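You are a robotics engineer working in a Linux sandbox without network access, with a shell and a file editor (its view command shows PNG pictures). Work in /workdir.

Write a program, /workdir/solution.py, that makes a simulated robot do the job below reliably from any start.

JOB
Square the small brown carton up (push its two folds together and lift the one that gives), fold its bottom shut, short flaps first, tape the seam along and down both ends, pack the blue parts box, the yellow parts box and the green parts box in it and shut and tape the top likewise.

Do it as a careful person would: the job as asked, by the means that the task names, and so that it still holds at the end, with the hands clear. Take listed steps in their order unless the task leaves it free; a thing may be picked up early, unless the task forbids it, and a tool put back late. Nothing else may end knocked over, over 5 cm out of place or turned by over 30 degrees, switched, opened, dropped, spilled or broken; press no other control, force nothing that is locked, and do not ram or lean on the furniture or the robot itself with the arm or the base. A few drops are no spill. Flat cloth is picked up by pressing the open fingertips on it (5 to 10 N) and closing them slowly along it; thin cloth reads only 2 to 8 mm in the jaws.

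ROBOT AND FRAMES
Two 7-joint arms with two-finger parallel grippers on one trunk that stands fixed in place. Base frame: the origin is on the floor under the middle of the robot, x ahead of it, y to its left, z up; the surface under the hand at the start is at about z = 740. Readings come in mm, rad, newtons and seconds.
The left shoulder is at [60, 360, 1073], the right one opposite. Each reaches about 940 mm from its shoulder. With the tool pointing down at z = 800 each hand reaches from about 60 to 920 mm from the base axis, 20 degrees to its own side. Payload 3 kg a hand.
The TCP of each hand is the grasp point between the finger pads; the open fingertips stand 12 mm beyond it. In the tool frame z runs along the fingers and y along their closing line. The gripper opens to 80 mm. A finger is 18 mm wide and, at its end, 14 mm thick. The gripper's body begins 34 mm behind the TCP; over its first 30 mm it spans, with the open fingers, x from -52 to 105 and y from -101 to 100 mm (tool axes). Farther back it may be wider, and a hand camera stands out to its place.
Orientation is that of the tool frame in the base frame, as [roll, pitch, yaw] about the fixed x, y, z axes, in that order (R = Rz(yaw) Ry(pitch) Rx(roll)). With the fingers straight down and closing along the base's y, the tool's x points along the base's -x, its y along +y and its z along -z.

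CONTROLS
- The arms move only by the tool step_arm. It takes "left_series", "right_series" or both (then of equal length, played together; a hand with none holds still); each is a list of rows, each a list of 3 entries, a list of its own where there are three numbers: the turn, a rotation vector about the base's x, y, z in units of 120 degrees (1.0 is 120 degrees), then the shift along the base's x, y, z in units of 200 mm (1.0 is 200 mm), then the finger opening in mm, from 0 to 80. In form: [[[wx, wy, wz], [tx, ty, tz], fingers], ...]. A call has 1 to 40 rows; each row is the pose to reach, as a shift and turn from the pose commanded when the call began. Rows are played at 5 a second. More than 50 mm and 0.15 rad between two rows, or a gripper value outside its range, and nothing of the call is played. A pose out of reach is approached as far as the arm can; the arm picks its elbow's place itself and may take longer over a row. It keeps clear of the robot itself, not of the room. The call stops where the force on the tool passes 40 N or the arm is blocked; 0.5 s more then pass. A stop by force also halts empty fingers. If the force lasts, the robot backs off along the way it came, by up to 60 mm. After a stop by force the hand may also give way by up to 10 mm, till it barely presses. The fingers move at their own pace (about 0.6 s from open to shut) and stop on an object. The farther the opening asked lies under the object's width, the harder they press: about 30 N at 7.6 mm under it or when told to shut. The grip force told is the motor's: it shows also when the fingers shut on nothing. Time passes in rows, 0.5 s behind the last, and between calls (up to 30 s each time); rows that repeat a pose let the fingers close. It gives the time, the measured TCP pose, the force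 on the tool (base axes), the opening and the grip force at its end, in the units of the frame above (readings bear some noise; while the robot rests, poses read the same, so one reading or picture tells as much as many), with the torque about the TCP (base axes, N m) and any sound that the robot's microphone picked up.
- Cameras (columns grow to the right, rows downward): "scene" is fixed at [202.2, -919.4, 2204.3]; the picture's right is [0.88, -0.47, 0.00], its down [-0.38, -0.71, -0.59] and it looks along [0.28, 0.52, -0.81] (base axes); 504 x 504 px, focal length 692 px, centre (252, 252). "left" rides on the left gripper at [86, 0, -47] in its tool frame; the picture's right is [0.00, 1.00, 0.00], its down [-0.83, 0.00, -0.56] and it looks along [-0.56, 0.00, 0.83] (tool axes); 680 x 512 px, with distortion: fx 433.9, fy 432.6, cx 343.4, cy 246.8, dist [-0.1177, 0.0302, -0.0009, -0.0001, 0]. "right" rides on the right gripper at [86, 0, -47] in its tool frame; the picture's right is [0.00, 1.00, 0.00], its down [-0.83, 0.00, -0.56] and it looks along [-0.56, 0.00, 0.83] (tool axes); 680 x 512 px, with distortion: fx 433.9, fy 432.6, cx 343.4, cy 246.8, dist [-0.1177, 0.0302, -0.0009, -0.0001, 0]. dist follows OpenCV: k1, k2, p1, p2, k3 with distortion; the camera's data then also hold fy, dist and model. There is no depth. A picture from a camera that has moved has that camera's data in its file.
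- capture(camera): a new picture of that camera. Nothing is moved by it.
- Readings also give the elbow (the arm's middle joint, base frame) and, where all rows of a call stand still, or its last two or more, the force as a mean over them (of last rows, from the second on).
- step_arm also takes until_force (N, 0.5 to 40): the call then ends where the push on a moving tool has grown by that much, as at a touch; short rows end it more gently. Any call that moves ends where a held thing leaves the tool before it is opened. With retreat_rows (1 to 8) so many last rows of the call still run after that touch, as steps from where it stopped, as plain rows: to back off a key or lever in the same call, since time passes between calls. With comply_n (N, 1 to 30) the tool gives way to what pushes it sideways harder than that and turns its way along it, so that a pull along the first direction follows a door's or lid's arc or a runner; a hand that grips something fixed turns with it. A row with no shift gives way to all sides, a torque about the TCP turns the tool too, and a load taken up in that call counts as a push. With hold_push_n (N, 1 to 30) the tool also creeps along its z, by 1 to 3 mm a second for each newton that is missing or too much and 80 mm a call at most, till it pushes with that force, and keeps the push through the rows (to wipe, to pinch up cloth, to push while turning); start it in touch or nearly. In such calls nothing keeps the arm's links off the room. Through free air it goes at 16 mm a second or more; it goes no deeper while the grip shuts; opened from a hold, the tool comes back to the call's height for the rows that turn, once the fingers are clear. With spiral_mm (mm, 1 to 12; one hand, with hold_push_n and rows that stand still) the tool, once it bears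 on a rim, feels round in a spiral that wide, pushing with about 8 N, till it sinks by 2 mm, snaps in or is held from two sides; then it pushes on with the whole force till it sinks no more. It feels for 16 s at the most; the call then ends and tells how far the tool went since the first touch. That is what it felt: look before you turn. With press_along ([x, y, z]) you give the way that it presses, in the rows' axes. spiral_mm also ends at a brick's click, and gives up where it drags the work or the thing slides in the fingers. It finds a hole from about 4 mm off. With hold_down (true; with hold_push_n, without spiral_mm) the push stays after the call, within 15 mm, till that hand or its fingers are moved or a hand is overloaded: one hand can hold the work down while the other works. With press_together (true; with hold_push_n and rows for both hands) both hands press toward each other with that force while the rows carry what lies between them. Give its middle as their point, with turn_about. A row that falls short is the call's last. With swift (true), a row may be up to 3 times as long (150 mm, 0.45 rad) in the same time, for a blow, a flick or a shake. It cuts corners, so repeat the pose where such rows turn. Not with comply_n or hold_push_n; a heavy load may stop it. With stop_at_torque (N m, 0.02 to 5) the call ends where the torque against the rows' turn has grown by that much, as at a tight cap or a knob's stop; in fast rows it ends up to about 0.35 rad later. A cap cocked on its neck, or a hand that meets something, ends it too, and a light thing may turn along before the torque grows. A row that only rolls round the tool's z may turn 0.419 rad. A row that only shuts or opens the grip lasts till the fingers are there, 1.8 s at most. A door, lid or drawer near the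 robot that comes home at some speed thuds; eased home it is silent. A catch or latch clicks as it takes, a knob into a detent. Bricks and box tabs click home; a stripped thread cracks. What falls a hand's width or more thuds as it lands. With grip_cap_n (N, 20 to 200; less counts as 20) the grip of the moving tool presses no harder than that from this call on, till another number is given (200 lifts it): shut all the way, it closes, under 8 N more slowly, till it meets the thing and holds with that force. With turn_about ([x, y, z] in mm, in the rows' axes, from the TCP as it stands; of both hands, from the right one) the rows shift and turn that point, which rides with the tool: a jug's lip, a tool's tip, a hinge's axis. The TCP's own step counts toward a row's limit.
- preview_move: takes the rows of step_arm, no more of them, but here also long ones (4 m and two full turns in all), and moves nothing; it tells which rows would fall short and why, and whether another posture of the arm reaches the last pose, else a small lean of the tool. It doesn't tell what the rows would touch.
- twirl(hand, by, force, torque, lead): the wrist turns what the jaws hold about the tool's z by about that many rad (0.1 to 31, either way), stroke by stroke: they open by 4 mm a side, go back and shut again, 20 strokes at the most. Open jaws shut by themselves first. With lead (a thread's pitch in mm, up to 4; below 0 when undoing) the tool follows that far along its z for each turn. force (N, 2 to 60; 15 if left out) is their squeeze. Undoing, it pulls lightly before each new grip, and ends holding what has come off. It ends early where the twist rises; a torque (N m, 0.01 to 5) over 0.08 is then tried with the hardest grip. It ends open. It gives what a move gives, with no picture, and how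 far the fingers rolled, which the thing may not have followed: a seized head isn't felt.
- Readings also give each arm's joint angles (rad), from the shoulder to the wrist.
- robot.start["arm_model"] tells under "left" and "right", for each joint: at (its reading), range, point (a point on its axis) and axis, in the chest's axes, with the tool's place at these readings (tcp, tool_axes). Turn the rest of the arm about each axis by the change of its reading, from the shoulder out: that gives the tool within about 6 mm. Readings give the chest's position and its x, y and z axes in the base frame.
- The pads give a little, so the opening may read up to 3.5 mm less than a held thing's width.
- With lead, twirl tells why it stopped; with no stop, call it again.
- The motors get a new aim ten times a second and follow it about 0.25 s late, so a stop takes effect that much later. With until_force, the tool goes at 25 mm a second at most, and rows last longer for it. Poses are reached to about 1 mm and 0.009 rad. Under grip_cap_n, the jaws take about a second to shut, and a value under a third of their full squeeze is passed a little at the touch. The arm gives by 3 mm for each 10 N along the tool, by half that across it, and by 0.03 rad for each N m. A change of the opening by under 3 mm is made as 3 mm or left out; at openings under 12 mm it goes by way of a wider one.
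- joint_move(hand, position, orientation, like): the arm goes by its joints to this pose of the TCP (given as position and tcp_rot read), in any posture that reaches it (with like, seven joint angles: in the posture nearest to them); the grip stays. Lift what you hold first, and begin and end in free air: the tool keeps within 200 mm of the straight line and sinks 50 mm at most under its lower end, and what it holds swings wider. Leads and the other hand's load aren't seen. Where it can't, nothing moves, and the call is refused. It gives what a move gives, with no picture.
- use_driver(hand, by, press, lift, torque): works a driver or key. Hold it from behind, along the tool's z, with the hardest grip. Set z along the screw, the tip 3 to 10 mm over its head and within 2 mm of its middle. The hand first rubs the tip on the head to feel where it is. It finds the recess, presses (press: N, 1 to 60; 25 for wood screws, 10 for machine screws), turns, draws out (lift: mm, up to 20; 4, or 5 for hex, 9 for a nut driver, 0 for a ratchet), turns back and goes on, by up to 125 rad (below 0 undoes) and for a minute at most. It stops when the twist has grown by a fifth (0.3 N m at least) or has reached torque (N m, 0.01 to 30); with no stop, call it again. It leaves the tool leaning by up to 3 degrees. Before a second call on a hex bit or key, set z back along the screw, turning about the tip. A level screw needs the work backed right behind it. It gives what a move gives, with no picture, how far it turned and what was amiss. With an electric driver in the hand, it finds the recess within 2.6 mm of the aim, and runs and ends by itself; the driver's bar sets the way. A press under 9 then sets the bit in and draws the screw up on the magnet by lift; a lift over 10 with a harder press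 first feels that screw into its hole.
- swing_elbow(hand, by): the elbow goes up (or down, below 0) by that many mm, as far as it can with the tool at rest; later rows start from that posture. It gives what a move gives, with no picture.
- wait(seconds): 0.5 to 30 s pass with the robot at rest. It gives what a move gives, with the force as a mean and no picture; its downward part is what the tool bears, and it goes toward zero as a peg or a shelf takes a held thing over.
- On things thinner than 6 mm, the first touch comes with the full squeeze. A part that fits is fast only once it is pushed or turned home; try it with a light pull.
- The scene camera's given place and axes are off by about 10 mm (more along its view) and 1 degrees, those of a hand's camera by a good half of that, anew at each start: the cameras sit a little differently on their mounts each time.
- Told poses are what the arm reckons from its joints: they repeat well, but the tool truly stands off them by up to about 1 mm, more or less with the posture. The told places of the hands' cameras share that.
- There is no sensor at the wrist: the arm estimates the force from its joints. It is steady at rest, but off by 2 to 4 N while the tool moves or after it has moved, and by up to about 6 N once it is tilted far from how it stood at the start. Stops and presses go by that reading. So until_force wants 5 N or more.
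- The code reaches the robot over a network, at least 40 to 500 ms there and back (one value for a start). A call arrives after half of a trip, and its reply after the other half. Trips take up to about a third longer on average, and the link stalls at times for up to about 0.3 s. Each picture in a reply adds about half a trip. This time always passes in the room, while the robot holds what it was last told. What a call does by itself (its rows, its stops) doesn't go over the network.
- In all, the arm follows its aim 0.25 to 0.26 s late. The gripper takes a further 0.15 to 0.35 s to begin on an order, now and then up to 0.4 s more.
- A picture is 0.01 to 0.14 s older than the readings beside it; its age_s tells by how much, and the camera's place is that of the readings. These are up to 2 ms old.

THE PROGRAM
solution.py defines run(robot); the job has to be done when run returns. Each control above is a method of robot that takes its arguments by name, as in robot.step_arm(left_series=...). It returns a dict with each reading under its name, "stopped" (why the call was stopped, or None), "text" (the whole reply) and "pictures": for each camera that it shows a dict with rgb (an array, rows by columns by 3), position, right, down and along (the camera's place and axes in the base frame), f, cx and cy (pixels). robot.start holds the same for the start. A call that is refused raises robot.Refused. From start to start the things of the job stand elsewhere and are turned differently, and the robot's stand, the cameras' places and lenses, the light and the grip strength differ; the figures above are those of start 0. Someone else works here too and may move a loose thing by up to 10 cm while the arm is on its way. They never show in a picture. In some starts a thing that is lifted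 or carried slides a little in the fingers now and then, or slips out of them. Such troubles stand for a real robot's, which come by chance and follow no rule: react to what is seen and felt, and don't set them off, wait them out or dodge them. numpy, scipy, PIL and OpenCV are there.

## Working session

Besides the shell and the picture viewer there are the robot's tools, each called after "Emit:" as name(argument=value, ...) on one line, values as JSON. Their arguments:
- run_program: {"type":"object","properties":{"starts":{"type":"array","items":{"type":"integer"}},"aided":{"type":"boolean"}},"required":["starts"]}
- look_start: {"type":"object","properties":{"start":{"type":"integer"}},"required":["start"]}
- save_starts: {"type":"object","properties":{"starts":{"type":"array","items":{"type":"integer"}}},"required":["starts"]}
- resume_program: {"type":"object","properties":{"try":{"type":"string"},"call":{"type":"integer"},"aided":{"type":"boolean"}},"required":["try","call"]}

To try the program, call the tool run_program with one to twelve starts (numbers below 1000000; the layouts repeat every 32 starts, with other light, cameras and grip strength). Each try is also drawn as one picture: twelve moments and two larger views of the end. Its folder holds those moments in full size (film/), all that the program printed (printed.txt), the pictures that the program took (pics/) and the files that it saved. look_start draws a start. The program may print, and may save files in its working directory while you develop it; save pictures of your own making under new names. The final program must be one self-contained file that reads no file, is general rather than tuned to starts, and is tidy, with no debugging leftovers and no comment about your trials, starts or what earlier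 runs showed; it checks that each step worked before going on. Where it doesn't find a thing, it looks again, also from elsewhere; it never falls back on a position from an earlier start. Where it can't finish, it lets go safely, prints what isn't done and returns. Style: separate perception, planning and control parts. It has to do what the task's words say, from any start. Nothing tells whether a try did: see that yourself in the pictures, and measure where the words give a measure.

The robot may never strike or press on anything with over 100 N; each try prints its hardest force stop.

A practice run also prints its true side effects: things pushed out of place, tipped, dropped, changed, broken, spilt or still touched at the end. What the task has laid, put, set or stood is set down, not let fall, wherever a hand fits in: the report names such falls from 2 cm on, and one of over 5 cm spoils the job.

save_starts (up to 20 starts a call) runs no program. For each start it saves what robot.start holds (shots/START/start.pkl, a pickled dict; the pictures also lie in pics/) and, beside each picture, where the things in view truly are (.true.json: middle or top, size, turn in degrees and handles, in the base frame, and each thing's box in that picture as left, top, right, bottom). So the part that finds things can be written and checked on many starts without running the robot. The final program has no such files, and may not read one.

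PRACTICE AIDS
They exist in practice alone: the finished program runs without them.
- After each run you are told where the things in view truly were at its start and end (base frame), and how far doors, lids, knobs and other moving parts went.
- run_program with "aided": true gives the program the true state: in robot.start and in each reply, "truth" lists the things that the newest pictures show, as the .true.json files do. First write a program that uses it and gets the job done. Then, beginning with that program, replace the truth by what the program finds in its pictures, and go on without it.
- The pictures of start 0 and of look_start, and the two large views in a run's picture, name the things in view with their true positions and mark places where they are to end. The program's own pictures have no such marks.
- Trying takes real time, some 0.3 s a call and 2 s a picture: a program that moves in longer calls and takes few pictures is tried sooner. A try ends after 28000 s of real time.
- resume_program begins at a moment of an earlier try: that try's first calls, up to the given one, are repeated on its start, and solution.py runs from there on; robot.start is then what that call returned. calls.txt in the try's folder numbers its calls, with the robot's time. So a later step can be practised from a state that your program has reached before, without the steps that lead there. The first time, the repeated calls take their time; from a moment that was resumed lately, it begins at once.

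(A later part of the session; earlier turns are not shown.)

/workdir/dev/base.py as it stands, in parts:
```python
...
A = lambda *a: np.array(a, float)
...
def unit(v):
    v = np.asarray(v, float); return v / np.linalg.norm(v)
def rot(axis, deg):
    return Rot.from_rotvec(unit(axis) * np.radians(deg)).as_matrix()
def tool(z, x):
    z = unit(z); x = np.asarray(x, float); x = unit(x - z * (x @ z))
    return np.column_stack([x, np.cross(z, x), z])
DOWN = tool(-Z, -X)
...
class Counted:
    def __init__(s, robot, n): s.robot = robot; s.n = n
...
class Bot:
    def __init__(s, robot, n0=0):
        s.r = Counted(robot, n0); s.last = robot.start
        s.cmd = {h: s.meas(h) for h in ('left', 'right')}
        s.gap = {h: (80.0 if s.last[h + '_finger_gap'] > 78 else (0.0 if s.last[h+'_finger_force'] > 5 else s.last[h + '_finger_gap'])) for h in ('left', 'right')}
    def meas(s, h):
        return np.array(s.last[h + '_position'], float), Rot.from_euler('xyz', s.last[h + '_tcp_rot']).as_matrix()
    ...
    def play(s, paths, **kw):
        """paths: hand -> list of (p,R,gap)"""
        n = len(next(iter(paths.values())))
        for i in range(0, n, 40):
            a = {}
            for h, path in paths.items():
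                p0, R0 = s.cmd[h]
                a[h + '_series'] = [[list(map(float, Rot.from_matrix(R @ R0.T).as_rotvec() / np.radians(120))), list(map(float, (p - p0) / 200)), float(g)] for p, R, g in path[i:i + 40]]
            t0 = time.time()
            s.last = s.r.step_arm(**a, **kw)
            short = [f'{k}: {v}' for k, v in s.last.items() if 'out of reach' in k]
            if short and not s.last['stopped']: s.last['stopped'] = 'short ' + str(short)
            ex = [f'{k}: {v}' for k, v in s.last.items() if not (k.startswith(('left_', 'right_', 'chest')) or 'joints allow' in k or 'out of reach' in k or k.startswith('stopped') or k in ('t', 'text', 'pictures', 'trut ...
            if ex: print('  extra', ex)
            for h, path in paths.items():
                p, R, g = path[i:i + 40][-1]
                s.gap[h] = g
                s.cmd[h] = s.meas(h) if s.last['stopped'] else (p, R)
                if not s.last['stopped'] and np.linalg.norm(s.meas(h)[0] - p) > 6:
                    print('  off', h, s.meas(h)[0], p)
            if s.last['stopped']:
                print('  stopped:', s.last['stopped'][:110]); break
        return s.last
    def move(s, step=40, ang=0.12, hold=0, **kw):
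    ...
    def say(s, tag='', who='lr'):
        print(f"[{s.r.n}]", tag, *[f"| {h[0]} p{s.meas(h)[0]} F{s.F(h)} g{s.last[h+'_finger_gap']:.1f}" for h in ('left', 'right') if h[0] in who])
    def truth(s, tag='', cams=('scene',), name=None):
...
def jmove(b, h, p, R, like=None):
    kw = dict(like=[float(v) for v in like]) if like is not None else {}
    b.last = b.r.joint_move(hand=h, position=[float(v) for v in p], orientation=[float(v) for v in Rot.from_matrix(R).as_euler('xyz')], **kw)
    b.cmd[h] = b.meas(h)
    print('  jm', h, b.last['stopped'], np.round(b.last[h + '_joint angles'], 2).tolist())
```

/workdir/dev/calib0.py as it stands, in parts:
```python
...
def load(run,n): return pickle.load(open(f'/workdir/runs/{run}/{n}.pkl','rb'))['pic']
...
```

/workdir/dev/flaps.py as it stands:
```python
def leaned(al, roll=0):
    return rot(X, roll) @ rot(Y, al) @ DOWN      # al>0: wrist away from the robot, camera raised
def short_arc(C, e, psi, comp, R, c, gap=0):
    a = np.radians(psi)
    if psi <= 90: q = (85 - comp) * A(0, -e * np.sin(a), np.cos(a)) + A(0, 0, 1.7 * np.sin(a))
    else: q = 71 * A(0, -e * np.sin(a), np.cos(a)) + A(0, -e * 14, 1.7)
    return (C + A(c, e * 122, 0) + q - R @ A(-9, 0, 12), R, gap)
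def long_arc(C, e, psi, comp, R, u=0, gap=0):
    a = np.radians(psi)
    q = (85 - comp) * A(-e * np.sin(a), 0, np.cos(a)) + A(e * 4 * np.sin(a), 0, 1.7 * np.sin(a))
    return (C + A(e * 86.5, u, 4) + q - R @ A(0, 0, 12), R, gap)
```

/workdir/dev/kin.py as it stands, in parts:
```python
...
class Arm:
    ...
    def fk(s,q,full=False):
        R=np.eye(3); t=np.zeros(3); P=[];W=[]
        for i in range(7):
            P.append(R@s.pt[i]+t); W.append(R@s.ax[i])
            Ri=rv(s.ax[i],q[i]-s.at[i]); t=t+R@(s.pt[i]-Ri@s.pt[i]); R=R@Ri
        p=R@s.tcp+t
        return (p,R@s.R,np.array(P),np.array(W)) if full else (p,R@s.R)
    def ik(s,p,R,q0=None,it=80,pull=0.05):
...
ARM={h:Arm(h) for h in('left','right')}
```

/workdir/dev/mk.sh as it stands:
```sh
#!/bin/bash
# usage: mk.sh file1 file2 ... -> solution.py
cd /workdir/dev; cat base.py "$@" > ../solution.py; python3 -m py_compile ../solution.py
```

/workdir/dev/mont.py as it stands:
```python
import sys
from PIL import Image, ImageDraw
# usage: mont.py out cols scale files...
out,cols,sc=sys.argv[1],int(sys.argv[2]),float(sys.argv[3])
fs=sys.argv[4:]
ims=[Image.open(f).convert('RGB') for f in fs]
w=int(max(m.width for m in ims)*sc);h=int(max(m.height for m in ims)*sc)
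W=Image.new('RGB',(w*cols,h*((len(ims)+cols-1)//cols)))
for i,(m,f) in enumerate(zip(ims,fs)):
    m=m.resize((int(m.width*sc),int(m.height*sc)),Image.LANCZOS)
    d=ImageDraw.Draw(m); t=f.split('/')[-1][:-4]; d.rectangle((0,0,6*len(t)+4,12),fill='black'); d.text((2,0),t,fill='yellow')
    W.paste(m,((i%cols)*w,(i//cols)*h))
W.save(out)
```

```bash
cd /workdir/dev; cat > /tmp/t.py <<'E'
import sys; sys.path.insert(0,'/workdir/dev')
from base import *
from kin import *
np.set_printoptions(precision=2)
def track(h,poses,q=None,tag=''):
    a=ARM[h]; q=a.at if q is None else q; p0,R0=a.fk(q); worst=9; out=[]
    for p,R in poses:
        rv=Rot.from_matrix(R@R0.T).as_rotvec(); n=max(2,int(np.linalg.norm(rv)/.15),int(np.linalg.norm(p-p0)/40))
        for t in np.linspace(0,1,n+1)[1:]:
            q,e,an=a.ik(p0+(p-p0)*t,Rot.from_rotvec(rv*t).as_matrix()@R0,q,it=25)
            if e>2 or an>.02: out.append(f'FAIL t={t:.2f} e={e:.0f}'); break
        out.append(str(q)); p0,R0=p,R
    print(tag,h,*out); return q
if __name__=='__main__':
  for h,s in(('left',1),('right',-1)):
    for z in (990,830):
      for pit in (0,25):
        for nm,xx in (('up',Z),('dn',-Z),('near',-X),('far',X)):
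            R=tool(A(0,-s*np.cos(np.radians(pit)),-np.sin(np.radians(pit))),xx)
            track(h,[(A(620,s*110,z),R)],tag=f'{z} {pit} {nm}')
E
cp /tmp/t.py trk.py; python3 trk.py
```

```text
990 0 up left [-0.02  0.46  0.11  2.04  1.61  1.48  0.64]
990 0 dn left [ 0.25  0.47 -0.18  2.04  1.69  1.58 -2.5 ]
990 0 near left [ 0.06  0.46  0.03  2.04  1.63  1.51 -0.93]
990 0 far left FAIL t=0.95 e=25 [-0.1   0.45  0.18  2.01  1.49  1.54  2.04]
990 25 up left [0.09 0.31 0.09 2.06 1.35 1.12 0.85]
990 25 dn left [ 0.24  0.31 -0.07  2.06  1.39  1.16 -2.29]
990 25 near left [ 0.13  0.31  0.05  2.06  1.36  1.13 -0.72]
990 25 far left FAIL t=0.90 e=95 [ 1.11  0.33 -1.02  1.96  1.33  1.49  2.06]
830 0 up left [-0.11  0.85  0.21  1.88  1.53  1.41  0.43]
830 0 dn left [ 0.07  0.83  0.02  1.88  1.64  1.53 -2.71]
830 0 near left [-0.07  0.84  0.17  1.88  1.56  1.44 -1.14]
830 0 far left [0.02 0.84 0.07 1.88 1.61 1.5  2.  ]
830 25 up left [0.01 0.66 0.19 1.97 1.41 1.02 0.59]
830 25 dn left [ 0.05  0.65  0.15  1.97  1.43  1.04 -2.55]
830 25 near left [ 0.    0.66  0.2   1.97  1.41  1.01 -0.98]
830 25 far left FAIL t=0.95 e=32 [ 0.71  0.69 -0.63  1.96  1.65  1.44  2.  ]
990 0 up right [-0.05  0.46  0.15  2.04  1.6   1.47  0.64]
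990 0 dn right [ 0.12  0.46 -0.04  2.04  1.65  1.53 -2.5 ]
990 0 near right [-0.02  0.46  0.11  2.04  1.61  1.48 -0.93]
990 0 far right FAIL t=0.50 e=4 [-0.94  0.46  1.31  2.6   0.   -0.55 -1.14]
990 25 up right [0.07 0.31 0.11 2.06 1.35 1.12 0.86]
990 25 dn right [ 0.12  0.31  0.05  2.06  1.36  1.13 -2.29]
990 25 near right [ 0.06  0.31  0.12  2.06  1.35  1.12 -0.71]
990 25 far right [-0.92  0.75  1.25  2.13  0.73  0.64 -3.58]
830 0 up right [-0.13  0.85  0.24  1.88  1.52  1.4   0.43]
830 0 dn right [-0.05  0.84  0.15  1.88  1.57  1.45 -2.71]
830 0 near right [-0.13  0.85  0.24  1.88  1.52  1.4  -1.14]
830 0 far right FAIL t=0.45 e=60 [-0.44  0.16  0.64  2.62 -0.51 -0.54 -0.39]
830 25 up right [-0.01  0.66  0.21  1.97  1.4   1.01  0.59]
830 25 dn right [-0.08  0.67  0.29  1.97  1.37  0.97 -2.54]
830 25 near right [-0.06  0.67  0.27  1.97  1.38  0.98 -0.97]
830 25 far right [-0.97  1.49  1.18  2.07 -0.35  0.43 -3.1 ]
```

```bash
cd /workdir/dev; cat > e6.py <<'E'
def cframe(T):
    l, r = A(*T['C left wall']['centre']), A(*T['C right wall']['centre'])
    u = unit((l - r) * A(1, 1, 0)); return (l + r) / 2 + A(0, 0, 47), np.column_stack([np.cross(u, Z), u, Z])
def run(robot):
    b = Bot(robot, 153)
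    C, F = cframe(b.truth('go', ('scene', 'right'))); print(C, F[:, 0].tolist())
    R = F @ leaned(28)
    def hold(w, gap=80): return (C + F @ A(11, 0, w + 1.7) - R @ A(-9, 0, 12), R, gap)
    RL = F @ tool(A(0, -np.cos(np.radians(20)), -np.sin(np.radians(20))), Z)
    def arc(psi, comp, out=0):
        a = np.radians(psi)
        return (C + F @ (A(-86.5, 95 + out, 4) + (85 - comp) * A(np.sin(a), 0, np.cos(a)) + np.sin(a) * A(-4, 0, 1.7)) - RL @ A(-9, 0, 12), RL, 0)
    b.move(right=hold(95), left=arc(0, -30, 80), hold=2)
    b.move(right=hold(-2), step=10, hold=2); b.say('hold'); b.truth('hold', ('scene', 'right'), 'h')
    b.move(left=arc(0, -15), hold=1)
    b.move(left=arc(0, 5), step=8, hold=3); b.say('press')
    comp = lambda t: np.interp(t, [0, 15, 40, 60], [5, 5, 2, 0]); prev = 0
    for psi in (8, 16, 30, 45, 60):
        b.play({'left': [arc(t, comp(t)) for t in np.linspace(prev, psi, 4)[1:]] + [arc(psi, comp(psi))] * 2}); prev = psi; b.say(psi)
        b.truth(psi, ('scene', 'left'), f'a{psi}')
        if b.last['stopped']: return
    b.move(right=[(hold(20)[0] + F @ A(8, 0, 0),), (hold(100)[0] + F @ A(15, 0, 0),)], step=12, hold=2); b.truth('left', ('scene', 'left'), 'l')
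    b.play({'left': [arc(t, 0) for t in np.linspace(60, 90, 6)[1:]] + [arc(90, 0)] * 2}); b.say(90); b.truth(90, ('scene', 'left'), 'a90')
E
./mk.sh flaps.py e6.py
```

```text
(no output)
```

Emit:
resume_program(try="027_start10", call=153, aided=true)

```text
start 10: the program ran to its end; ended at 220 s after 29 calls; force stops 0; side effects: pc carton back bottom is still touched; pc carton front bottom is still touched; picture: runs/028_start10/film.png
truly, at the start (base frame, mm): small brown carton middle [730.0, -100.0, 742.0], turned -90.0 degrees; blue parts box middle [915.0, 106.0, 760.0], turned 109.0 degrees; small brown carton inside top [685.0, -100.0, 828.0], turned -90.0 degrees; yellow parts box middle [658.0, 217.0, 760.0], turned 137.0 degrees; green parts box middle [815.0, 119.0, 760.0], turned 89.0 degrees; small brown carton back bottom flap middle [636.0, -270.0, 752.0], turned to 0.0 degrees (shut 90.0, open 0.0); small brown carton right bottom flap middle [640.0, -305.0, 745.0], turned to -0.0 degrees (shut 90.0, open 0.0); small brown carton back wall middle [730.0, -270.0, 752.0], turned to 178.0 degrees (shut 90.0, open 0.0); small brown carton right wall middle [730.0, -305.0, 745.0], turned to 2.0 degrees (shut 90.0, open 0.0); small brown carton front bottom flap middle [636.0, -100.0, 742.0], turned to 0.0 degrees (shut 90.0, open 0.0); small brown carton left bottom flap middle [640.0, -65.0, 749.0], turned to 0.0 degrees (shut 90.0, open 0.0); red button middle [640.0, 380.0, 746.0], turned -90.0 degrees; small brown carton back top flap middle [824.0, -270.0, 752.0], turned to 0.0 degrees (shut 90.0, open 0.0); small brown carton right top flap middle [820.0, -305.0, 745.0], turned to -0.0 degrees (shut 90.0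, open 0.0); cream shaft socket middle [633.0, 459.0, 750.0], turned -80.0 degrees; small brown carton left wall middle [730.0, -65.0, 749.0], turned to 2.0 degrees (shut 90.0, open 0.0)
truly, at the end (base frame, mm): small brown carton middle [572.0, -14.0, 876.0], turned -86.0 degrees; blue parts box middle [915.0, 106.0, 760.0], turned 109.0 degrees; small brown carton inside top [659.0, -7.0, 921.0], turned -86.0 degrees; green parts box middle [815.0, 119.0, 760.0], turned 89.0 degrees; small brown carton left bottom flap middle [651.0, 68.0, 923.0], turned to 89.7 degrees (shut 90.0, open 0.0); small brown carton front bottom flap middle [615.0, -11.0, 928.0], turned to 88.8 degrees (shut 90.0, open 0.0); small brown carton left wall middle [650.0, 111.0, 876.0], turned to 87.7 degrees (shut 90.0, open 0.0); small brown carton back bottom flap middle [752.0, -7.0, 970.0], turned to -8.3 degrees (shut 90.0, open 0.0); small brown carton right bottom flap middle [667.0, -89.0, 923.0], turned to 90.8 degrees (shut 90.0, open 0.0); small brown carton back wall middle [746.0, -7.0, 876.0], turned to 92.3 degrees (shut 90.0, open 0.0); small brown carton right wall middle [669.0, -132.0, 876.0], turned to 87.7 degrees (shut 90.0, open 0.0); small brown carton left top flap middle [650.0, 111.0, 787.0], turned to 0.0 degrees (shut 90.0, open 0.0); small brown carton back top flap middle [747.0, -7.0, 783.0], turned to -1.4 degrees (shut 90.0, open 0.0); small brown carton front top flap middle [574.0, -14.0, 783.0], turned to 1.6 degrees (shut 90.0, open 0.0); small brown carton right top flap middle [668.0, -132.0, 787.0], turned to -0.0 degrees (shut 90.0, open 0.0); cream shaft socket middle [633.0, 459.0, 750.0], turned -80.0 degrees
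truly, parts that move: small brown carton back bottom flap turns from 90 (shut) to 0 (open) degrees: 0 at the start, -8.7 to 0 on the way, -8.3 at the end; small brown carton right bottom flap turns from 90 (shut) to 0 (open) degrees: -0 at the start, -0 to 92.4 on the way, 90.8 at the end; small brown carton back wall turns from 90 (shut) to 0 (open) degrees: 178 at the start, 92.3 to 178 on the way, 92.3 at the end; small brown carton right wall turns from 90 (shut) to 0 (open) degrees: 2 at the start, 2 to 87.7 on the way, 87.7 at the end; small brown carton front bottom flap turns from 90 (shut) to 0 (open) degrees: 0 at the start, -1.4 to 88.8 on the way, 88.8 at the end; small brown carton left bottom flap turns from 90 (shut) to 0 (open) degrees: 0 at the start, 0 to 118.1 on the way, 89.7 at the end; small brown carton back top flap turns from 90 (shut) to 0 (open) degrees: 0 at the start, -1.4 to 1.8 on the way, -1.4 at the end; small brown carton right top flap turns from 90 (shut) to 0 (open) degrees: -0 at the start, -0 to -0 on the way, -0 at the end
   T go [568.0, 4.0, 876.0] yaw -92.0 tilt 90 bbf=-1 btf=1 fbf=-1 ftf=1 lbf=88 rbf=65 rw=88
[654.5  -2.5 923. ] [0.9995853483952843, -0.02879463966570778, 0.0]
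  stopped: short ['right hand out of reach, approached as far as the arm can: row 15 (row 15: the arm is stretched; short
[157] hold | l p[ 576.1  187.8 1055.6] F[-2.3 -0.6 -1.7] g0.0 | r p[663.9  -1.8 939.8] F[0.3 1.1 4. ] g79.4
   T hold [572.0, -3.0, 876.0] yaw -92.0 tilt 90 bbf=-3 btf=2 fbf=-1 ftf=1 lbf=91 rbf=91 rw=88
[161] press | l p[ 571.3  102.7 1024.7] F[-2.8 -2.2 11. ] g0.0 | r p[663.2  -2.3 939.5] F[1.3 2.1 3.2] g79.4
[162] 8 | l p[ 581.6  102.2 1024.5] F[-3.1 -1.7 11.9] g0.0 | r p[663.1  -2.3 939.5] F[1.3 2.1 3.2] g79.4
   T 8 [571.0, -3.0, 876.0] yaw -92.0 tilt 90 bbf=-3 btf=2 fbf=4 ftf=1 lbf=91 rbf=91 rw=88
  off left [ 592.   102.  1023.4] [ 592.   102.5 1017. ]
[165] 16 | l p[ 592.   102.  1023.4] F[-3.9 -1.7 14.8] g0.0 | r p[663.1  -2.3 939.5] F[1.4 2.2 3.2] g79.4
   T 16 [571.0, -3.0, 876.0] yaw -92.0 tilt 90 bbf=-3 btf=2 fbf=11 ftf=1 lbf=91 rbf=91 rw=88
  off left [ 610.8  101.4 1017.5] [ 609.9  102.  1011.3]
[168] 30 | l p[ 610.8  101.4 1017.5] F[-0.9 -4.1 14.1] g0.0 | r p[662.9  -2.3 939.5] F[0.1 1.8 3.5] g79.4
   T 30 [571.0, -3.0, 876.0] yaw -92.0 tilt 90 bbf=-3 btf=2 fbf=24 ftf=1 lbf=91 rbf=91 rw=88
[171] 45 | l p[ 629.   100.8 1005.1] F[ 0.5 -3.5 11.9] g0.0 | r p[662.3  -2.1 939.2] F[-2.6  0.9  3.9] g79.4
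   T 45 [569.0, -3.0, 876.0] yaw -92.0 tilt 90 bbf=-4 fbf=40 ftf=2 lbf=91 rbf=91 rw=88
[174] 60 | l p[643.2 100.6 987.2] F[ 3.4 -5.4  8.2] g0.0 | r p[662.2  -2.  939. ] F[-3.1  0.2  4.1] g79.4
   T 60 [567.0, -3.0, 876.0] yaw -91.0 tilt 90 bbf=-6 btf=-1 fbf=56 ftf=4 lbf=91 rbf=91 rw=88
  stopped: short ['right hand out of reach, approached as far as the arm can: row 3 (row 3: the arm is stretched; short b
   T left [571.0, -5.0, 876.0] yaw -89.0 tilt 90 bbf=-8 btf=-1 fbf=57 ftf=4 lbf=89 rbf=91 rw=88
[180] 90 | l p[653.3 100.7 942.3] F[ 1.1 -2.   3.8] g0.0 | r p[671.1  -2.9 960.7] F[-2.2  0.1  0.3] g79.7
   T 90 [572.0, -14.0, 876.0] yaw -86.0 tilt 90 bbf=-8 btf=-1 fbf=89 ftf=2 lbf=90 rbf=91 rw=88
```

```bash
cd /workdir/dev; cat >> flaps.py <<'E'
ROLL = A(-190, -33, 0)
def gun(C, F, u, w, a, v=0):
    a = np.radians(a); R = F @ tool(X, A(0, np.cos(a), np.sin(a)))
    return (C + F @ A(v, u, w) - R @ ROLL, R, 0)
E
cat > /tmp/t.py <<'E'
import sys; sys.path.insert(0,'/workdir/dev')
from trk import *
exec(open('/workdir/dev/flaps.py').read())
for C in (A(655,-5,923),A(655,-5,840)):
  for yaw in (0,30):
    F=rot(Z,yaw); print('C',C,'yaw',yaw)
    P=[gun(C,F,*x)[:2] for x in ((-200,60,80),(-136,-60,130),(-136,18,110),(-120,18,60),(120,18,60),(136,0,20),(136,-60,0))]
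    q=ARM['right'].ik(A(700,-540,900),DOWN)[0]
    for i,p in enumerate(P): q=track('right',[p],q,tag=i)
E
python3 /tmp/t.py
```

```text
C [655.  -5. 923.] yaw 0
0 right [-1.33 -1.44  1.41  2.21  2.82  0.41  1.52]
1 right FAIL t=0.40 e=16 [-1.35 -1.69  1.48  2.34  2.82  0.58  1.94]
2 right FAIL t=0.50 e=12 [-1.35 -1.69  1.47  2.36  2.82  0.62  1.94]
3 right [-1.31 -1.61  1.54  1.91  2.66  0.09  1.55]
4 right FAIL t=0.80 e=12 [-1.52 -1.35  1.83  1.25  2.4  -0.39  1.52]
5 right FAIL t=0.20 e=11 [-1.54 -1.4   1.84  1.18  2.4  -0.39  1.41]
6 right FAIL t=0.17 e=11 [-1.56 -1.47  1.85  1.13  2.4  -0.39  1.31]
C [655.  -5. 923.] yaw 30
0 right [-0.11  0.18  0.35  1.91  2.59  0.56  0.25]
1 right [-0.29  0.56  0.39  1.88  2.49  0.85  0.93]
2 right [-0.23  0.3   0.42  1.94  2.57  0.68  0.69]
3 right FAIL t=0.80 e=4 [ 1.45  0.34 -1.12  2.07  2.84  0.72  0.19]
4 right FAIL t=0.17 e=80 [ 1.81  0.1  -1.34  2.06  2.84  0.59 -0.04]
5 right FAIL t=0.11 e=5 [ 2.01  0.69 -1.6   2.1   2.84  0.69  0.45]
6 right FAIL t=0.10 e=21 [ 2.03  1.37 -1.7   2.15  2.84  0.82  1.01]
C [655.  -5. 840.] yaw 0
0 right FAIL t=0.85 e=15 [ 0.04  0.01  0.06  2.35  2.67  0.74 -0.15]
1 right [-1.33  1.47  1.2   2.4   2.76  1.11 -0.51]
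2 right FAIL t=0.33 e=8 [-1.33  1.47  1.25  2.43  2.76  1.13 -0.65]
3 right FAIL t=0.43 e=4 [-1.15  1.6   1.34  2.42  2.84  1.28 -1.31]
4 right FAIL t=0.22 e=3 [-0.93  1.69  1.38  2.33  2.84  1.41 -1.54]
5 right FAIL t=0.20 e=3 [-0.68  1.69  1.37  2.2   2.84  1.51 -1.75]
6 right FAIL t=0.33 e=3 [-0.32  1.7   1.32  1.89  2.84  1.58 -2.08]
C [655.  -5. 840.] yaw 30
0 right [-0.18  0.29  0.41  1.98  2.66  0.7   0.09]
1 right [-0.38  0.77  0.48  1.83  2.46  0.91  0.79]
2 right [-0.35  0.47  0.54  1.96  2.59  0.78  0.51]
3 right FAIL t=0.80 e=68 [-0.71  0.42  1.08  2.11  2.84  0.81 -0.5 ]
4 right FAIL t=0.14 e=48 [-1.    1.09  1.54  2.09  2.84  0.65 -1.22]
5 right FAIL t=0.09 e=3 [-0.93  1.    1.48  2.13  2.84  0.74 -1.22]
6 right FAIL t=1.00 e=3 [ 0.09  1.66  1.14  1.68  2.84  1.32 -2.71]
```

```bash
cd /workdir/dev; cat > /tmp/t.py <<'E'
import sys; sys.path.insert(0,'/workdir/dev')
from trk import *
exec(open('/workdir/dev/flaps.py').read())
for C in (A(655,-5,923),A(655,-5,840)):
  for yaw,q0 in ((0,[0.7,0.5,0.05,1.82,-2.37,1.28,-1]),(90,None)):
    F=rot(Z,yaw); print('C',C,'yaw',yaw)
    P=[gun(C,F,*x)[:2] for x in ((-136,60,80),(-136,-60,130),(-136,18,110),(-120,18,60),(120,18,60),(136,0,20),(136,-60,0))]
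    q=ARM['right'].ik(*P[0],q0)[0]
    for i,p in enumerate(P): q=track('right',[p],q,tag=i)
E
python3 /tmp/t.py
```

```text
C [655.  -5. 923.] yaw 0
0 right [ 0.48 -0.07 -0.06  2.23 -2.46  0.71 -0.73]
1 right [ 1.54  0.75 -1.31  2.42 -2.84  0.9   1.25]
2 right [ 1.94  0.4  -1.72  2.34 -2.82  0.65  0.49]
3 right [ 1.88  0.96 -1.57  2.   -2.36  0.24 -0.3 ]
4 right [ 1.72  1.08 -1.34  1.55 -1.1   0.33 -1.47]
5 right [ 1.4   1.27 -0.95  0.96 -1.    0.69 -2.33]
6 right FAIL t=1.00 e=11 [ 1.34  1.66 -1.24  0.65 -0.52  0.73 -2.74]
C [655.  -5. 923.] yaw 90
0 right [0.06 0.76 0.27 1.16 1.48 1.26 1.06]
1 right FAIL t=0.60 e=21 [ 0.36  1.34 -0.62  0.5   2.2   1.45  1.74]
2 right FAIL t=0.50 e=12 [ 0.47  1.46 -1.25  0.5   2.81  1.53  1.87]
3 right [ 1.12  0.93 -1.22  1.69  2.38  1.88  0.68]
4 right [ 2.13  0.55 -1.84  2.5   2.13  1.73  0.4 ]
5 right [ 2.34  0.69 -1.75  2.84  2.37  1.84 -0.47]
6 right [ 1.79  0.68 -1.09  2.79  2.47  1.97 -1.12]
C [655.  -5. 840.] yaw 0
0 right [ 0.49  0.05 -0.05  2.3  -2.55  0.87 -0.58]
1 right [ 1.02  0.58 -0.78  2.41 -2.81  1.17  0.98]
2 right [ 1.33  0.22 -1.05  2.41 -2.79  0.93  0.33]
3 right [ 1.58  0.49 -1.05  2.14 -2.31  0.75 -0.71]
4 right [ 1.45  0.84 -0.79  1.53 -1.65  0.7  -1.22]
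5 right [ 1.23  1.31 -0.57  0.83 -1.37  0.86 -2.2 ]
6 right FAIL t=0.67 e=14 [ 0.99  1.49  0.02  0.58 -1.89  1.05 -2.46]
C [655.  -5. 840.] yaw 90
0 right [0.04 0.84 0.3  1.21 1.48 1.26 0.93]
1 right FAIL t=0.60 e=26 [0.16 1.35 0.17 0.56 1.49 1.28 1.58]
2 right FAIL t=0.50 e=12 [-0.1   1.65  1.56  0.56 -0.    1.06  1.84]
3 right [-0.7   1.57  1.52  1.74  0.08  0.54  0.95]
4 right [-1.05  1.57  1.55  2.59  0.29  0.04  0.74]
5 right [-1.07  1.66  1.43  2.63  1.54 -0.01 -1.36]
6 right [-0.96  1.57  1.07  2.54  1.41  0.28 -1.82]
```

```bash
cd /workdir/dev; cat >> flaps.py <<'E'
def cframe(T):
    l, r = A(*T['C left wall']['centre']), A(*T['C right wall']['centre'])
    u = unit((l - r) * A(1, 1, 0)); return (l + r) / 2 + A(0, 0, 47), np.column_stack([np.cross(u, Z), u, Z])
SIDE = tool(A(0, -np.cos(np.radians(20)), -np.sin(np.radians(20))), Z)
E
cat > e6.py <<'E'
def run(robot):
    b = Bot(robot, 182)
    b.gap['left'] = 0
    p = b.cmd['right'][0]
    b.move(right=[(p + A(-8, 0, 45), leaned(15)), (p + A(-25, 0, 110), DOWN), (A(600, -400, 1050), DOWN)], step=15)
    C, F = cframe(b.truth('go', ('scene', 'left'))); print(C, F[:, 0].tolist())
    RL = F @ SIDE
    def arc(psi, comp, out=0):
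        a = np.radians(psi)
        return (C + F @ (A(86.5, 95 + out, 4) + (85 - comp) * A(-np.sin(a), 0, np.cos(a)) + np.sin(a) * A(4, 0, 1.7)) - RL @ A(-9, 0, 12), RL, 0)
    p = b.cmd['left'][0]
    b.move(left=[(p + A(-15, 0, 50),), (p + A(-15, 0, 105),), arc(-2, -15)], step=15, hold=1); b.truth('rest', ('scene', 'left'), 'r')
    b.move(left=arc(-2, 5), step=8, hold=3); b.say('press', 'l')
    comp = lambda t: np.interp(t, [0, 15, 40, 60], [5, 5, 2, 0]); prev = -2
    for psi in (30, 60, 90):
        b.play({'left': [arc(t, comp(t)) for t in np.linspace(prev, psi, 8)[1:]] + [arc(psi, comp(psi))] * 2}); prev = psi; b.say(psi, 'l')
        T = b.truth(psi, ('scene', 'left'), f'a{psi}')
        if b.last['stopped']: return
    C, F = cframe(T); RL = F @ SIDE
    def hold(w, gap): return (C + F @ A(0, 95, w + 5.7) - RL @ A(-9, 0, 12), RL, gap)
    b.move(left=[(arc(90, 0)[0] + A(15, 0, 40),), (arc(90, 0)[0] + A(15, 0, 75),), hold(75, 56)], step=15, hold=3); b.truth('both', ('scene', 'left'), 'b')
    b.move(left=hold(-4, 56), step=8, hold=3); b.say('hold', 'l'); b.truth('hold', ('scene', 'left'), 'h')
    Rg = rot(Z, 5); R = Rg @ DOWN
    P = A(662, -548, 769) + Rg @ A(45, 0, 0)
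    b.move(right=[(P + A(0, 0, 120), R, 60), (P, R, 60)], hold=1)
    b.move(right=(P, R, 0), hold=5)
    b.move(right=[(P + A(0, 0, 60), R, 0), (A(560, -480, 1000), R, 0)], step=25); b.say('gun', 'r')
    g = gun(C, F, -136, 90, 80)
    jmove(b, 'right', g[0] + A(0, -60, 0), g[1], [0.48, -0.07, -0.06, 2.23, -2.46, 0.71, -0.73])
    b.truth('ready', ('scene', 'left', 'right'), 'g')
E
./mk.sh flaps.py e6.py
```

```text
(no output)
```

Emit:
resume_program(try="028_start10", call=182, aided=true)

```text
start 10: the program ran to its end; ended at 269 s after 29 calls; force stops 0; side effects: pc carton back bottom is still touched; pc carton front bottom is still touched; pc gun is still touched; picture: runs/029_start10/film.png
truly, at the start (base frame, mm): small brown carton middle [730.0, -100.0, 742.0], turned -90.0 degrees; blue parts box middle [915.0, 106.0, 760.0], turned 109.0 degrees; small brown carton inside top [685.0, -100.0, 828.0], turned -90.0 degrees; yellow parts box middle [658.0, 217.0, 760.0], turned 137.0 degrees; green parts box middle [815.0, 119.0, 760.0], turned 89.0 degrees; small brown carton back bottom flap middle [636.0, -270.0, 752.0], turned to 0.0 degrees (shut 90.0, open 0.0); small brown carton right bottom flap middle [640.0, -305.0, 745.0], turned to -0.0 degrees (shut 90.0, open 0.0); small brown carton back wall middle [730.0, -270.0, 752.0], turned to 178.0 degrees (shut 90.0, open 0.0); small brown carton right wall middle [730.0, -305.0, 745.0], turned to 2.0 degrees (shut 90.0, open 0.0); small brown carton front bottom flap middle [636.0, -100.0, 742.0], turned to 0.0 degrees (shut 90.0, open 0.0); small brown carton left bottom flap middle [640.0, -65.0, 749.0], turned to 0.0 degrees (shut 90.0, open 0.0);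 red button middle [640.0, 380.0, 746.0], turned -90.0 degrees; small brown carton back top flap middle [824.0, -270.0, 752.0], turned to 0.0 degrees (shut 90.0, open 0.0); small brown carton right top flap middle [820.0, -305.0, 745.0], turned to -0.0 degrees (shut 90.0, open 0.0); cream shaft socket middle [633.0, 459.0, 750.0], turned -80.0 degrees; small brown carton left wall middle [730.0, -65.0, 749.0], turned to 2.0 degrees (shut 90.0, open 0.0)
truly, at the end (base frame, mm): small brown carton middle [606.0, -12.0, 876.0], turned -86.0 degrees; blue parts box middle [915.0, 106.0, 760.0], turned 109.0 degrees; small brown carton inside top [693.0, -6.0, 921.0], turned -86.0 degrees; green parts box middle [815.0, 119.0, 760.0], turned 89.0 degrees; red tape gun middle [691.0, -234.0, 1160.0], turned -82.0 degrees; small brown carton front bottom flap middle [648.0, -9.0, 937.0], turned to 76.6 degrees (shut 90.0, open 0.0); small brown carton back bottom flap middle [737.0, -8.0, 930.0], turned to 86.6 degrees (shut 90.0, open 0.0); small brown carton back wall middle [780.0, -6.0, 876.0], turned to 91.6 degrees (shut 90.0, open 0.0); small brown carton right bottom flap middle [699.0, -87.0, 923.0], turned to 89.6 degrees (shut 90.0, open 0.0); small brown carton front top flap middle [607.0, -12.0, 783.0], turned to 0.3 degrees (shut 90.0, open 0.0); small brown carton right wall middle [701.0, -130.0, 876.0], turned to 88.4 degrees (shut 90.0, open 0.0); small brown carton right top flap middle [701.0, -130.0, 786.0], turned to -0.0 degrees (shut 90.0, open 0.0)
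truly, parts that move: small brown carton back bottom flap turns from 90 (shut) to 0 (open) degrees: 0 at the start, -8.7 to 89.3 on the way, 86.6 at the end; small brown carton right bottom flap turns from 90 (shut) to 0 (open) degrees: -0 at the start, -0 to 90.9 on the way, 89.6 at the end; small brown carton back wall turns from 90 (shut) to 0 (open) degrees: 178 at the start, 90.4 to 178 on the way, 91.6 at the end; small brown carton right wall turns from 90 (shut) to 0 (open) degrees: 2 at the start, 2 to 89.6 on the way, 88.4 at the end; small brown carton front bottom flap turns from 90 (shut) to 0 (open) degrees: 0 at the start, -1.4 to 89.3 on the way, 76.6 at the end; small brown carton left bottom flap turns from 90 (shut) to 0 (open) degrees: 0 at the start, 0 to 91.1 on the way, 89.4 at the end; small brown carton back top flap turns from 90 (shut) to 0 (open) degrees: 0 at the start, -1.9 to 5.2 on the way, 3.6 at the end; small brown carton right top flap turns from 90 (shut) to 0 (open) degrees: -0 at the start, -0 to -0 on the way, -0 at the end
   T go [579.0, -24.0, 876.0] yaw -82.0 tilt 90 bbf=-1 fbf=89 ftf=2 lbf=90 rbf=90 rw=88
[665.5 -14.5 923. ] [0.9896183188942186, 0.14372050274397366, -0.0]
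   T rest [578.0, -24.0, 876.0] yaw -81.0 tilt 90 bbf=-1 fbf=51 ftf=1 lbf=89 rbf=86 rw=88
[189] press | l p[ 738.5  100.3 1024.8] F[-2.9 -0.8 10.4] g0.0
  off left [ 697.4   93.7 1017.2] [ 697.8   94.5 1011.3]
[190] 30 | l p[ 697.4   93.7 1017.2] F[-1.6 -2.2 13. ] g0.0
   T 30 [573.0, -25.0, 876.0] yaw -82.0 tilt 90 bbf=20 btf=-2 fbf=49 ftf=3 lbf=88 rbf=86 rw=89
[193] 60 | l p[665.7  89.3 985.3] F[-3.3 -0.2  5.1] g0.0
   T 60 [584.0, -26.0, 876.0] yaw -82.0 tilt 90 bbf=58 btf=5 fbf=49 lbf=88 rbf=88 rw=90
[196] 90 | l p[655.1  87.3 941.7] F[-2.7 -1.3  2. ] g0.0
   T 90 [584.0, -25.0, 876.0] yaw -82.0 tilt 90 bbf=89 btf=4 fbf=51 ftf=1 lbf=90 rbf=90 rw=89
   T both [588.0, -17.0, 876.0] yaw -85.0 tilt 90 bbf=46 btf=1 fbf=47 ftf=1 lbf=88 rbf=88 rw=89
  off left [656.6  87.3 946.3] [656.5  87.7 937.3]
[202] hold | l p[656.6  87.3 946.3] F[-1.5 -1.5 23.7] g57.0
   T hold [607.0, -12.0, 876.0] yaw -86.0 tilt 90 bbf=86 btf=4 fbf=76 lbf=89 rbf=90 rw=88
[207] gun | r p[ 559.2 -480.5 1000.7] F[ 0.1  0.1 -3. ] g21.8
  jm right None [1.37, -0.17, -1.1, 2.13, -2.85, 0.52, -0.58]
   T ready [606.0, -12.0, 876.0] yaw -86.0 tilt 90 bbf=87 btf=4 fbf=76 lbf=89 rbf=90 rw=88
```

```bash
cd /workdir/runs/029_start10; python3 /workdir/dev/mont.py /tmp/m.png 3 0.75 b_l.png h_l.png h_s.png g_s.png g_l.png g_r.png; tail -1 calls.txt
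```

```text
211 269.1 s capture
```

View /tmp/m.png

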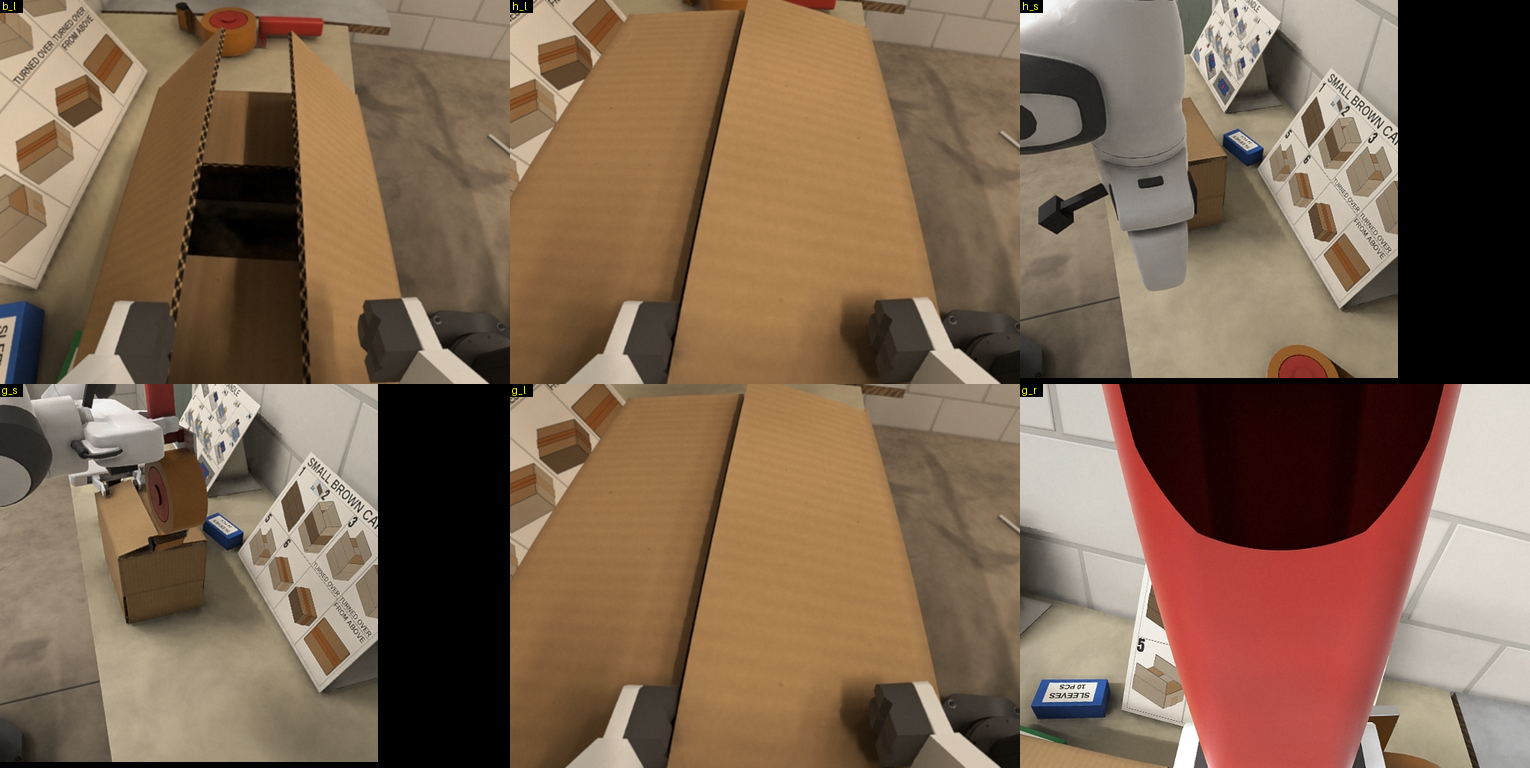

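```bash
cd /workdir/dev; cat >> flaps.py <<'E'
def roller(b, C, F, tag=''):
    p, R = b.meas('right'); print(f'[{b.r.n}]', tag, 'roller', F.T @ (p + R @ ROLL - C), 'F', F.T @ b.F('right'), 'gap', b.last['right_finger_gap'], 'FL', b.F('left'))
E
cat > e6.py <<'E'
def run(robot):
    b = Bot(robot, 211)
    F = rot(Z, 4); C = A(693, -9, 923); RL = F @ SIDE
    def hold(w, gap): return (C + F @ A(0, 95, w + 5.7) - RL @ A(-9, 0, 12), RL, gap)
    b.move(left=(b.cmd['left'][0] + 30 * Z,), step=10, hold=2)
    b.move(left=hold(38, 70), step=10, hold=2)
    b.move(left=hold(-9, 70), step=8, hold=3); b.say('hold', 'l'); T = b.truth('hold', ('scene', 'left'), 'h')
    g = lambda *a: gun(C, F, *a)
    b.move(right=[g(-160, 40, 95), g(-150, -50, 95)], step=20, hold=1); roller(b, C, F); print(b.last['right_joint angles'])
    if b.last['stopped']: return
    b.move(right=g(-130, -50, 95), step=4, hold=3); roller(b, C, F, 'press'); b.truth('press', ('scene', 'left'), 'p0')
    b.move(right=g(-130, -5, 95), step=5, hold=3); roller(b, C, F, 'up'); b.truth('up', ('scene', 'left'), 'p1')
    b.play({'right': [g(-118 - 12 * np.cos(t), 2 + 12 * np.sin(t), 95 - 25 * t / 1.57) for t in np.linspace(0, 1.57, 8)]}); roller(b, C, F, 'edge'); b.truth('edge', ('scene', 'left'), 'p2')
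    b.move(right=g(-40, 14, 70), step=5, hold=3); roller(b, C, F, 'seam'); b.truth('seam', ('scene', 'left'), 'p3')
E
./mk.sh flaps.py e6.py
```

```text
(no output)
```

Emit:
resume_program(try="029_start10", call=211, aided=true)

```text
start 10: the program ran to its end; ended at 278 s after 6 calls; force stops 1, the hardest at 45 N; side effects: pc carton back bottom is still touched; pc carton front bottom is still touched; pc gun is still touched; picture: runs/030_start10/film.png
truly, at the start (base frame, mm): small brown carton middle [730.0, -100.0, 742.0], turned -90.0 degrees; blue parts box middle [915.0, 106.0, 760.0], turned 109.0 degrees; small brown carton inside top [685.0, -100.0, 828.0], turned -90.0 degrees; yellow parts box middle [658.0, 217.0, 760.0], turned 137.0 degrees; green parts box middle [815.0, 119.0, 760.0], turned 89.0 degrees; small brown carton back bottom flap middle [636.0, -270.0, 752.0], turned to 0.0 degrees (shut 90.0, open 0.0); small brown carton right bottom flap middle [640.0, -305.0, 745.0], turned to -0.0 degrees (shut 90.0, open 0.0); small brown carton back wall middle [730.0, -270.0, 752.0], turned to 178.0 degrees (shut 90.0, open 0.0); small brown carton right wall middle [730.0, -305.0, 745.0], turned to 2.0 degrees (shut 90.0, open 0.0); small brown carton front bottom flap middle [636.0, -100.0, 742.0], turned to 0.0 degrees (shut 90.0, open 0.0); small brown carton left bottom flap middle [640.0, -65.0, 749.0], turned to 0.0 degrees (shut 90.0, open 0.0); red button middle [640.0, 380.0, 746.0], turned -90.0 degrees; small brown carton back top flap middle [824.0, -270.0, 752.0], turned to 0.0 degrees (shut 90.0, open 0.0); small brown carton right top flap middle [820.0, -305.0, 745.0], turned to -0.0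 degrees (shut 90.0, open 0.0); cream shaft socket middle [633.0, 459.0, 750.0], turned -80.0 degrees; small brown carton left wall middle [730.0, -65.0, 749.0], turned to 2.0 degrees (shut 90.0, open 0.0)
truly, at the end (base frame, mm): small brown carton middle [635.0, 6.0, 876.0], turned -93.0 degrees; blue parts box middle [915.0, 106.0, 760.0], turned 109.0 degrees; small brown carton left bottom flap middle [724.0, 76.0, 924.0], turned to 89.3 degrees (shut 90.0, open 0.0); red tape gun middle [706.0, -223.0, 1039.0], turned 93.0 degrees; small brown carton front bottom flap middle [674.0, 3.0, 945.0], turned to 65.1 degrees (shut 90.0, open 0.0); small brown carton back bottom flap middle [765.0, -8.0, 930.0], turned to 85.8 degrees (shut 90.0, open 0.0); small brown carton back wall middle [808.0, -11.0, 876.0], turned to 92.2 degrees (shut 90.0, open 0.0); small brown carton right bottom flap middle [719.0, -81.0, 923.0], turned to 89.6 degrees (shut 90.0, open 0.0); small brown carton front top flap middle [635.0, 6.0, 783.0], turned to -0.2 degrees (shut 90.0, open 0.0); small brown carton back top flap middle [805.0, -10.0, 783.0], turned to 4.1 degrees (shut 90.0, open 0.0); small brown carton right wall middle [715.0, -124.0, 876.0], turned to 87.8 degrees (shut 90.0, open 0.0); small brown carton right top flap middle [714.0, -124.0, 786.0], turned to -0.0 degrees (shut 90.0, open 0.0); leaflet middle [1024.0, -185.0, 873.0], turned -90.0 degrees
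truly, parts that move: small brown carton back bottom flap turns from 90 (shut) to 0 (open) degrees: 0 at the start, -8.3 to 89.3 on the way, 85.8 at the end; small brown carton right bottom flap turns from 90 (shut) to 0 (open) degrees: -0 at the start, -0 to 90.8 on the way, 89.6 at the end; small brown carton back wall turns from 90 (shut) to 0 (open) degrees: 178 at the start, 90.4 to 178 on the way, 92.2 at the end; small brown carton right wall turns from 90 (shut) to 0 (open) degrees: 2 at the start, 2 to 89.6 on the way, 87.8 at the end; small brown carton front bottom flap turns from 90 (shut) to 0 (open) degrees: 0 at the start, 0 to 89.3 on the way, 65.1 at the end; small brown carton left bottom flap turns from 90 (shut) to 0 (open) degrees: 0 at the start, 0 to 89.7 on the way, 89.3 at the end; small brown carton back top flap turns from 90 (shut) to 0 (open) degrees: 0 at the start, -1.9 to 5.2 on the way, 4.1 at the end; small brown carton right top flap turns from 90 (shut) to 0 (open) degrees: -0 at the start, -0 to -0 on the way, -0 at the end
  off left [655.5  87.4 966.1] [656.2  87.2 976. ]
  off left [685.   94.1 969.9] [685.8  93.9 979.3]
  extra ['stops so far: 1, the hardest at 45 N']
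  stopped: stopped in row 7 (left hand): the force on the tool passed its limit at 45 N (the readings are from after the 
[214] hold | l p[688.4  94.5 946.7] F[-5.2  0.   5.3] g70.4
   T hold [635.0, 6.0, 876.0] yaw -93.0 tilt 90 bbf=86 btf=4 fbf=65 lbf=89 rbf=90 rw=88
  extra ['stops so far: 1, the hardest at 45 N']
  stopped: short ['right hand out of reach, approached as far as the arm can: row 8 (row 8: joint 1, 5 at its end (1 is a
[217]  roller [  -1.1 -153.   -19.3] F [-0.2  0.3 -2.8] gap 21.8 FL [-4.5 -0.4  5.3]
[2.843, -0.138, -2.574, 2.206, -2.859, 0.784, -0.194]
```

```bash
cd /workdir/dev; python3 - <<'E'
s=open('base.py').read()
s=s.replace("""    def __init__(s, robot, n0=0):
""","""    def __init__(s, robot, n0=0, src=None):
""").replace("""    def meas(s, h):""","""        s.hist = {}
        if src and os.path.exists(f'/workdir/runs/{src}/state.pkl'):
            s.hist = {k: v for k, v in pickle.load(open(f'/workdir/runs/{src}/state.pkl', 'rb')).items() if k <= n0}
            if s.hist: s.cmd, s.gap = map(dict, s.hist[max(s.hist)])
    def keep(s):
        s.hist[s.r.n] = (dict(s.cmd), dict(s.gap)); pickle.dump(s.hist, open('state.pkl', 'wb'))
    def meas(s, h):""",1).replace("""            if s.last['stopped']:
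                print('  stopped:'""","""            s.keep()
            if s.last['stopped']:
                print('  stopped:'""").replace("    b.cmd[h] = b.meas(h)\n","    b.cmd[h] = b.meas(h); b.keep()\n").replace("> 6:\n","> 12:\n").replace("or k.startswith('stopped')","or k.startswith('stop')")
open('base.py','w').write(s)
E
sed -n 195,203p ../runs/029_start10/calls.txt
cat > e6.py <<'E'
def run(robot):
    b = Bot(robot, 201)
    C, F = cframe(b.truth('go', ('scene', 'left'))); RL = F @ SIDE; print(C, F[:, 0].tolist())
    def hold(w, gap): return (C + F @ A(0, 95, w + 5.7) - RL @ A(-9, 0, 12), RL, gap)
    b.move(left=hold(72, 80), step=10, hold=4)
    b.move(left=hold(-4, 80), step=6, hold=3); b.say('hold', 'l'); T = b.truth('hold', ('scene', 'left'), 'h')
    Rg = rot(Z, 5); R = Rg @ DOWN
    P = A(662, -548, 769) + Rg @ A(45, 0, 0)
    b.move(right=[(P + A(0, 0, 120), R, 60), (P, R, 60)], hold=1)
    b.move(right=(P, R, 0), hold=5)
    b.move(right=[(P + A(0, 0, 60), R, 0), (A(560, -480, 1000), R, 0)], step=25); b.say('gun', 'r')
    g = gun(C, F, -136, 90, 70)
    jmove(b, 'right', g[0] + A(0, -20, 0), g[1], [1.5, 0.8, -1.4, 2.1, -2.4, 0.4, -0.3])
    b.truth('ready', ('scene', 'left'), 'g')
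E
./mk.sh flaps.py e6.py
```

```text
195 241.3 s capture
196 243.9 s step_arm
197 244.1 s capture
198 244.5 s capture
199 247.8 s step_arm
200 248.0 s capture
201 248.3 s capture
202 251.8 s step_arm
203 252.0 s capture
```

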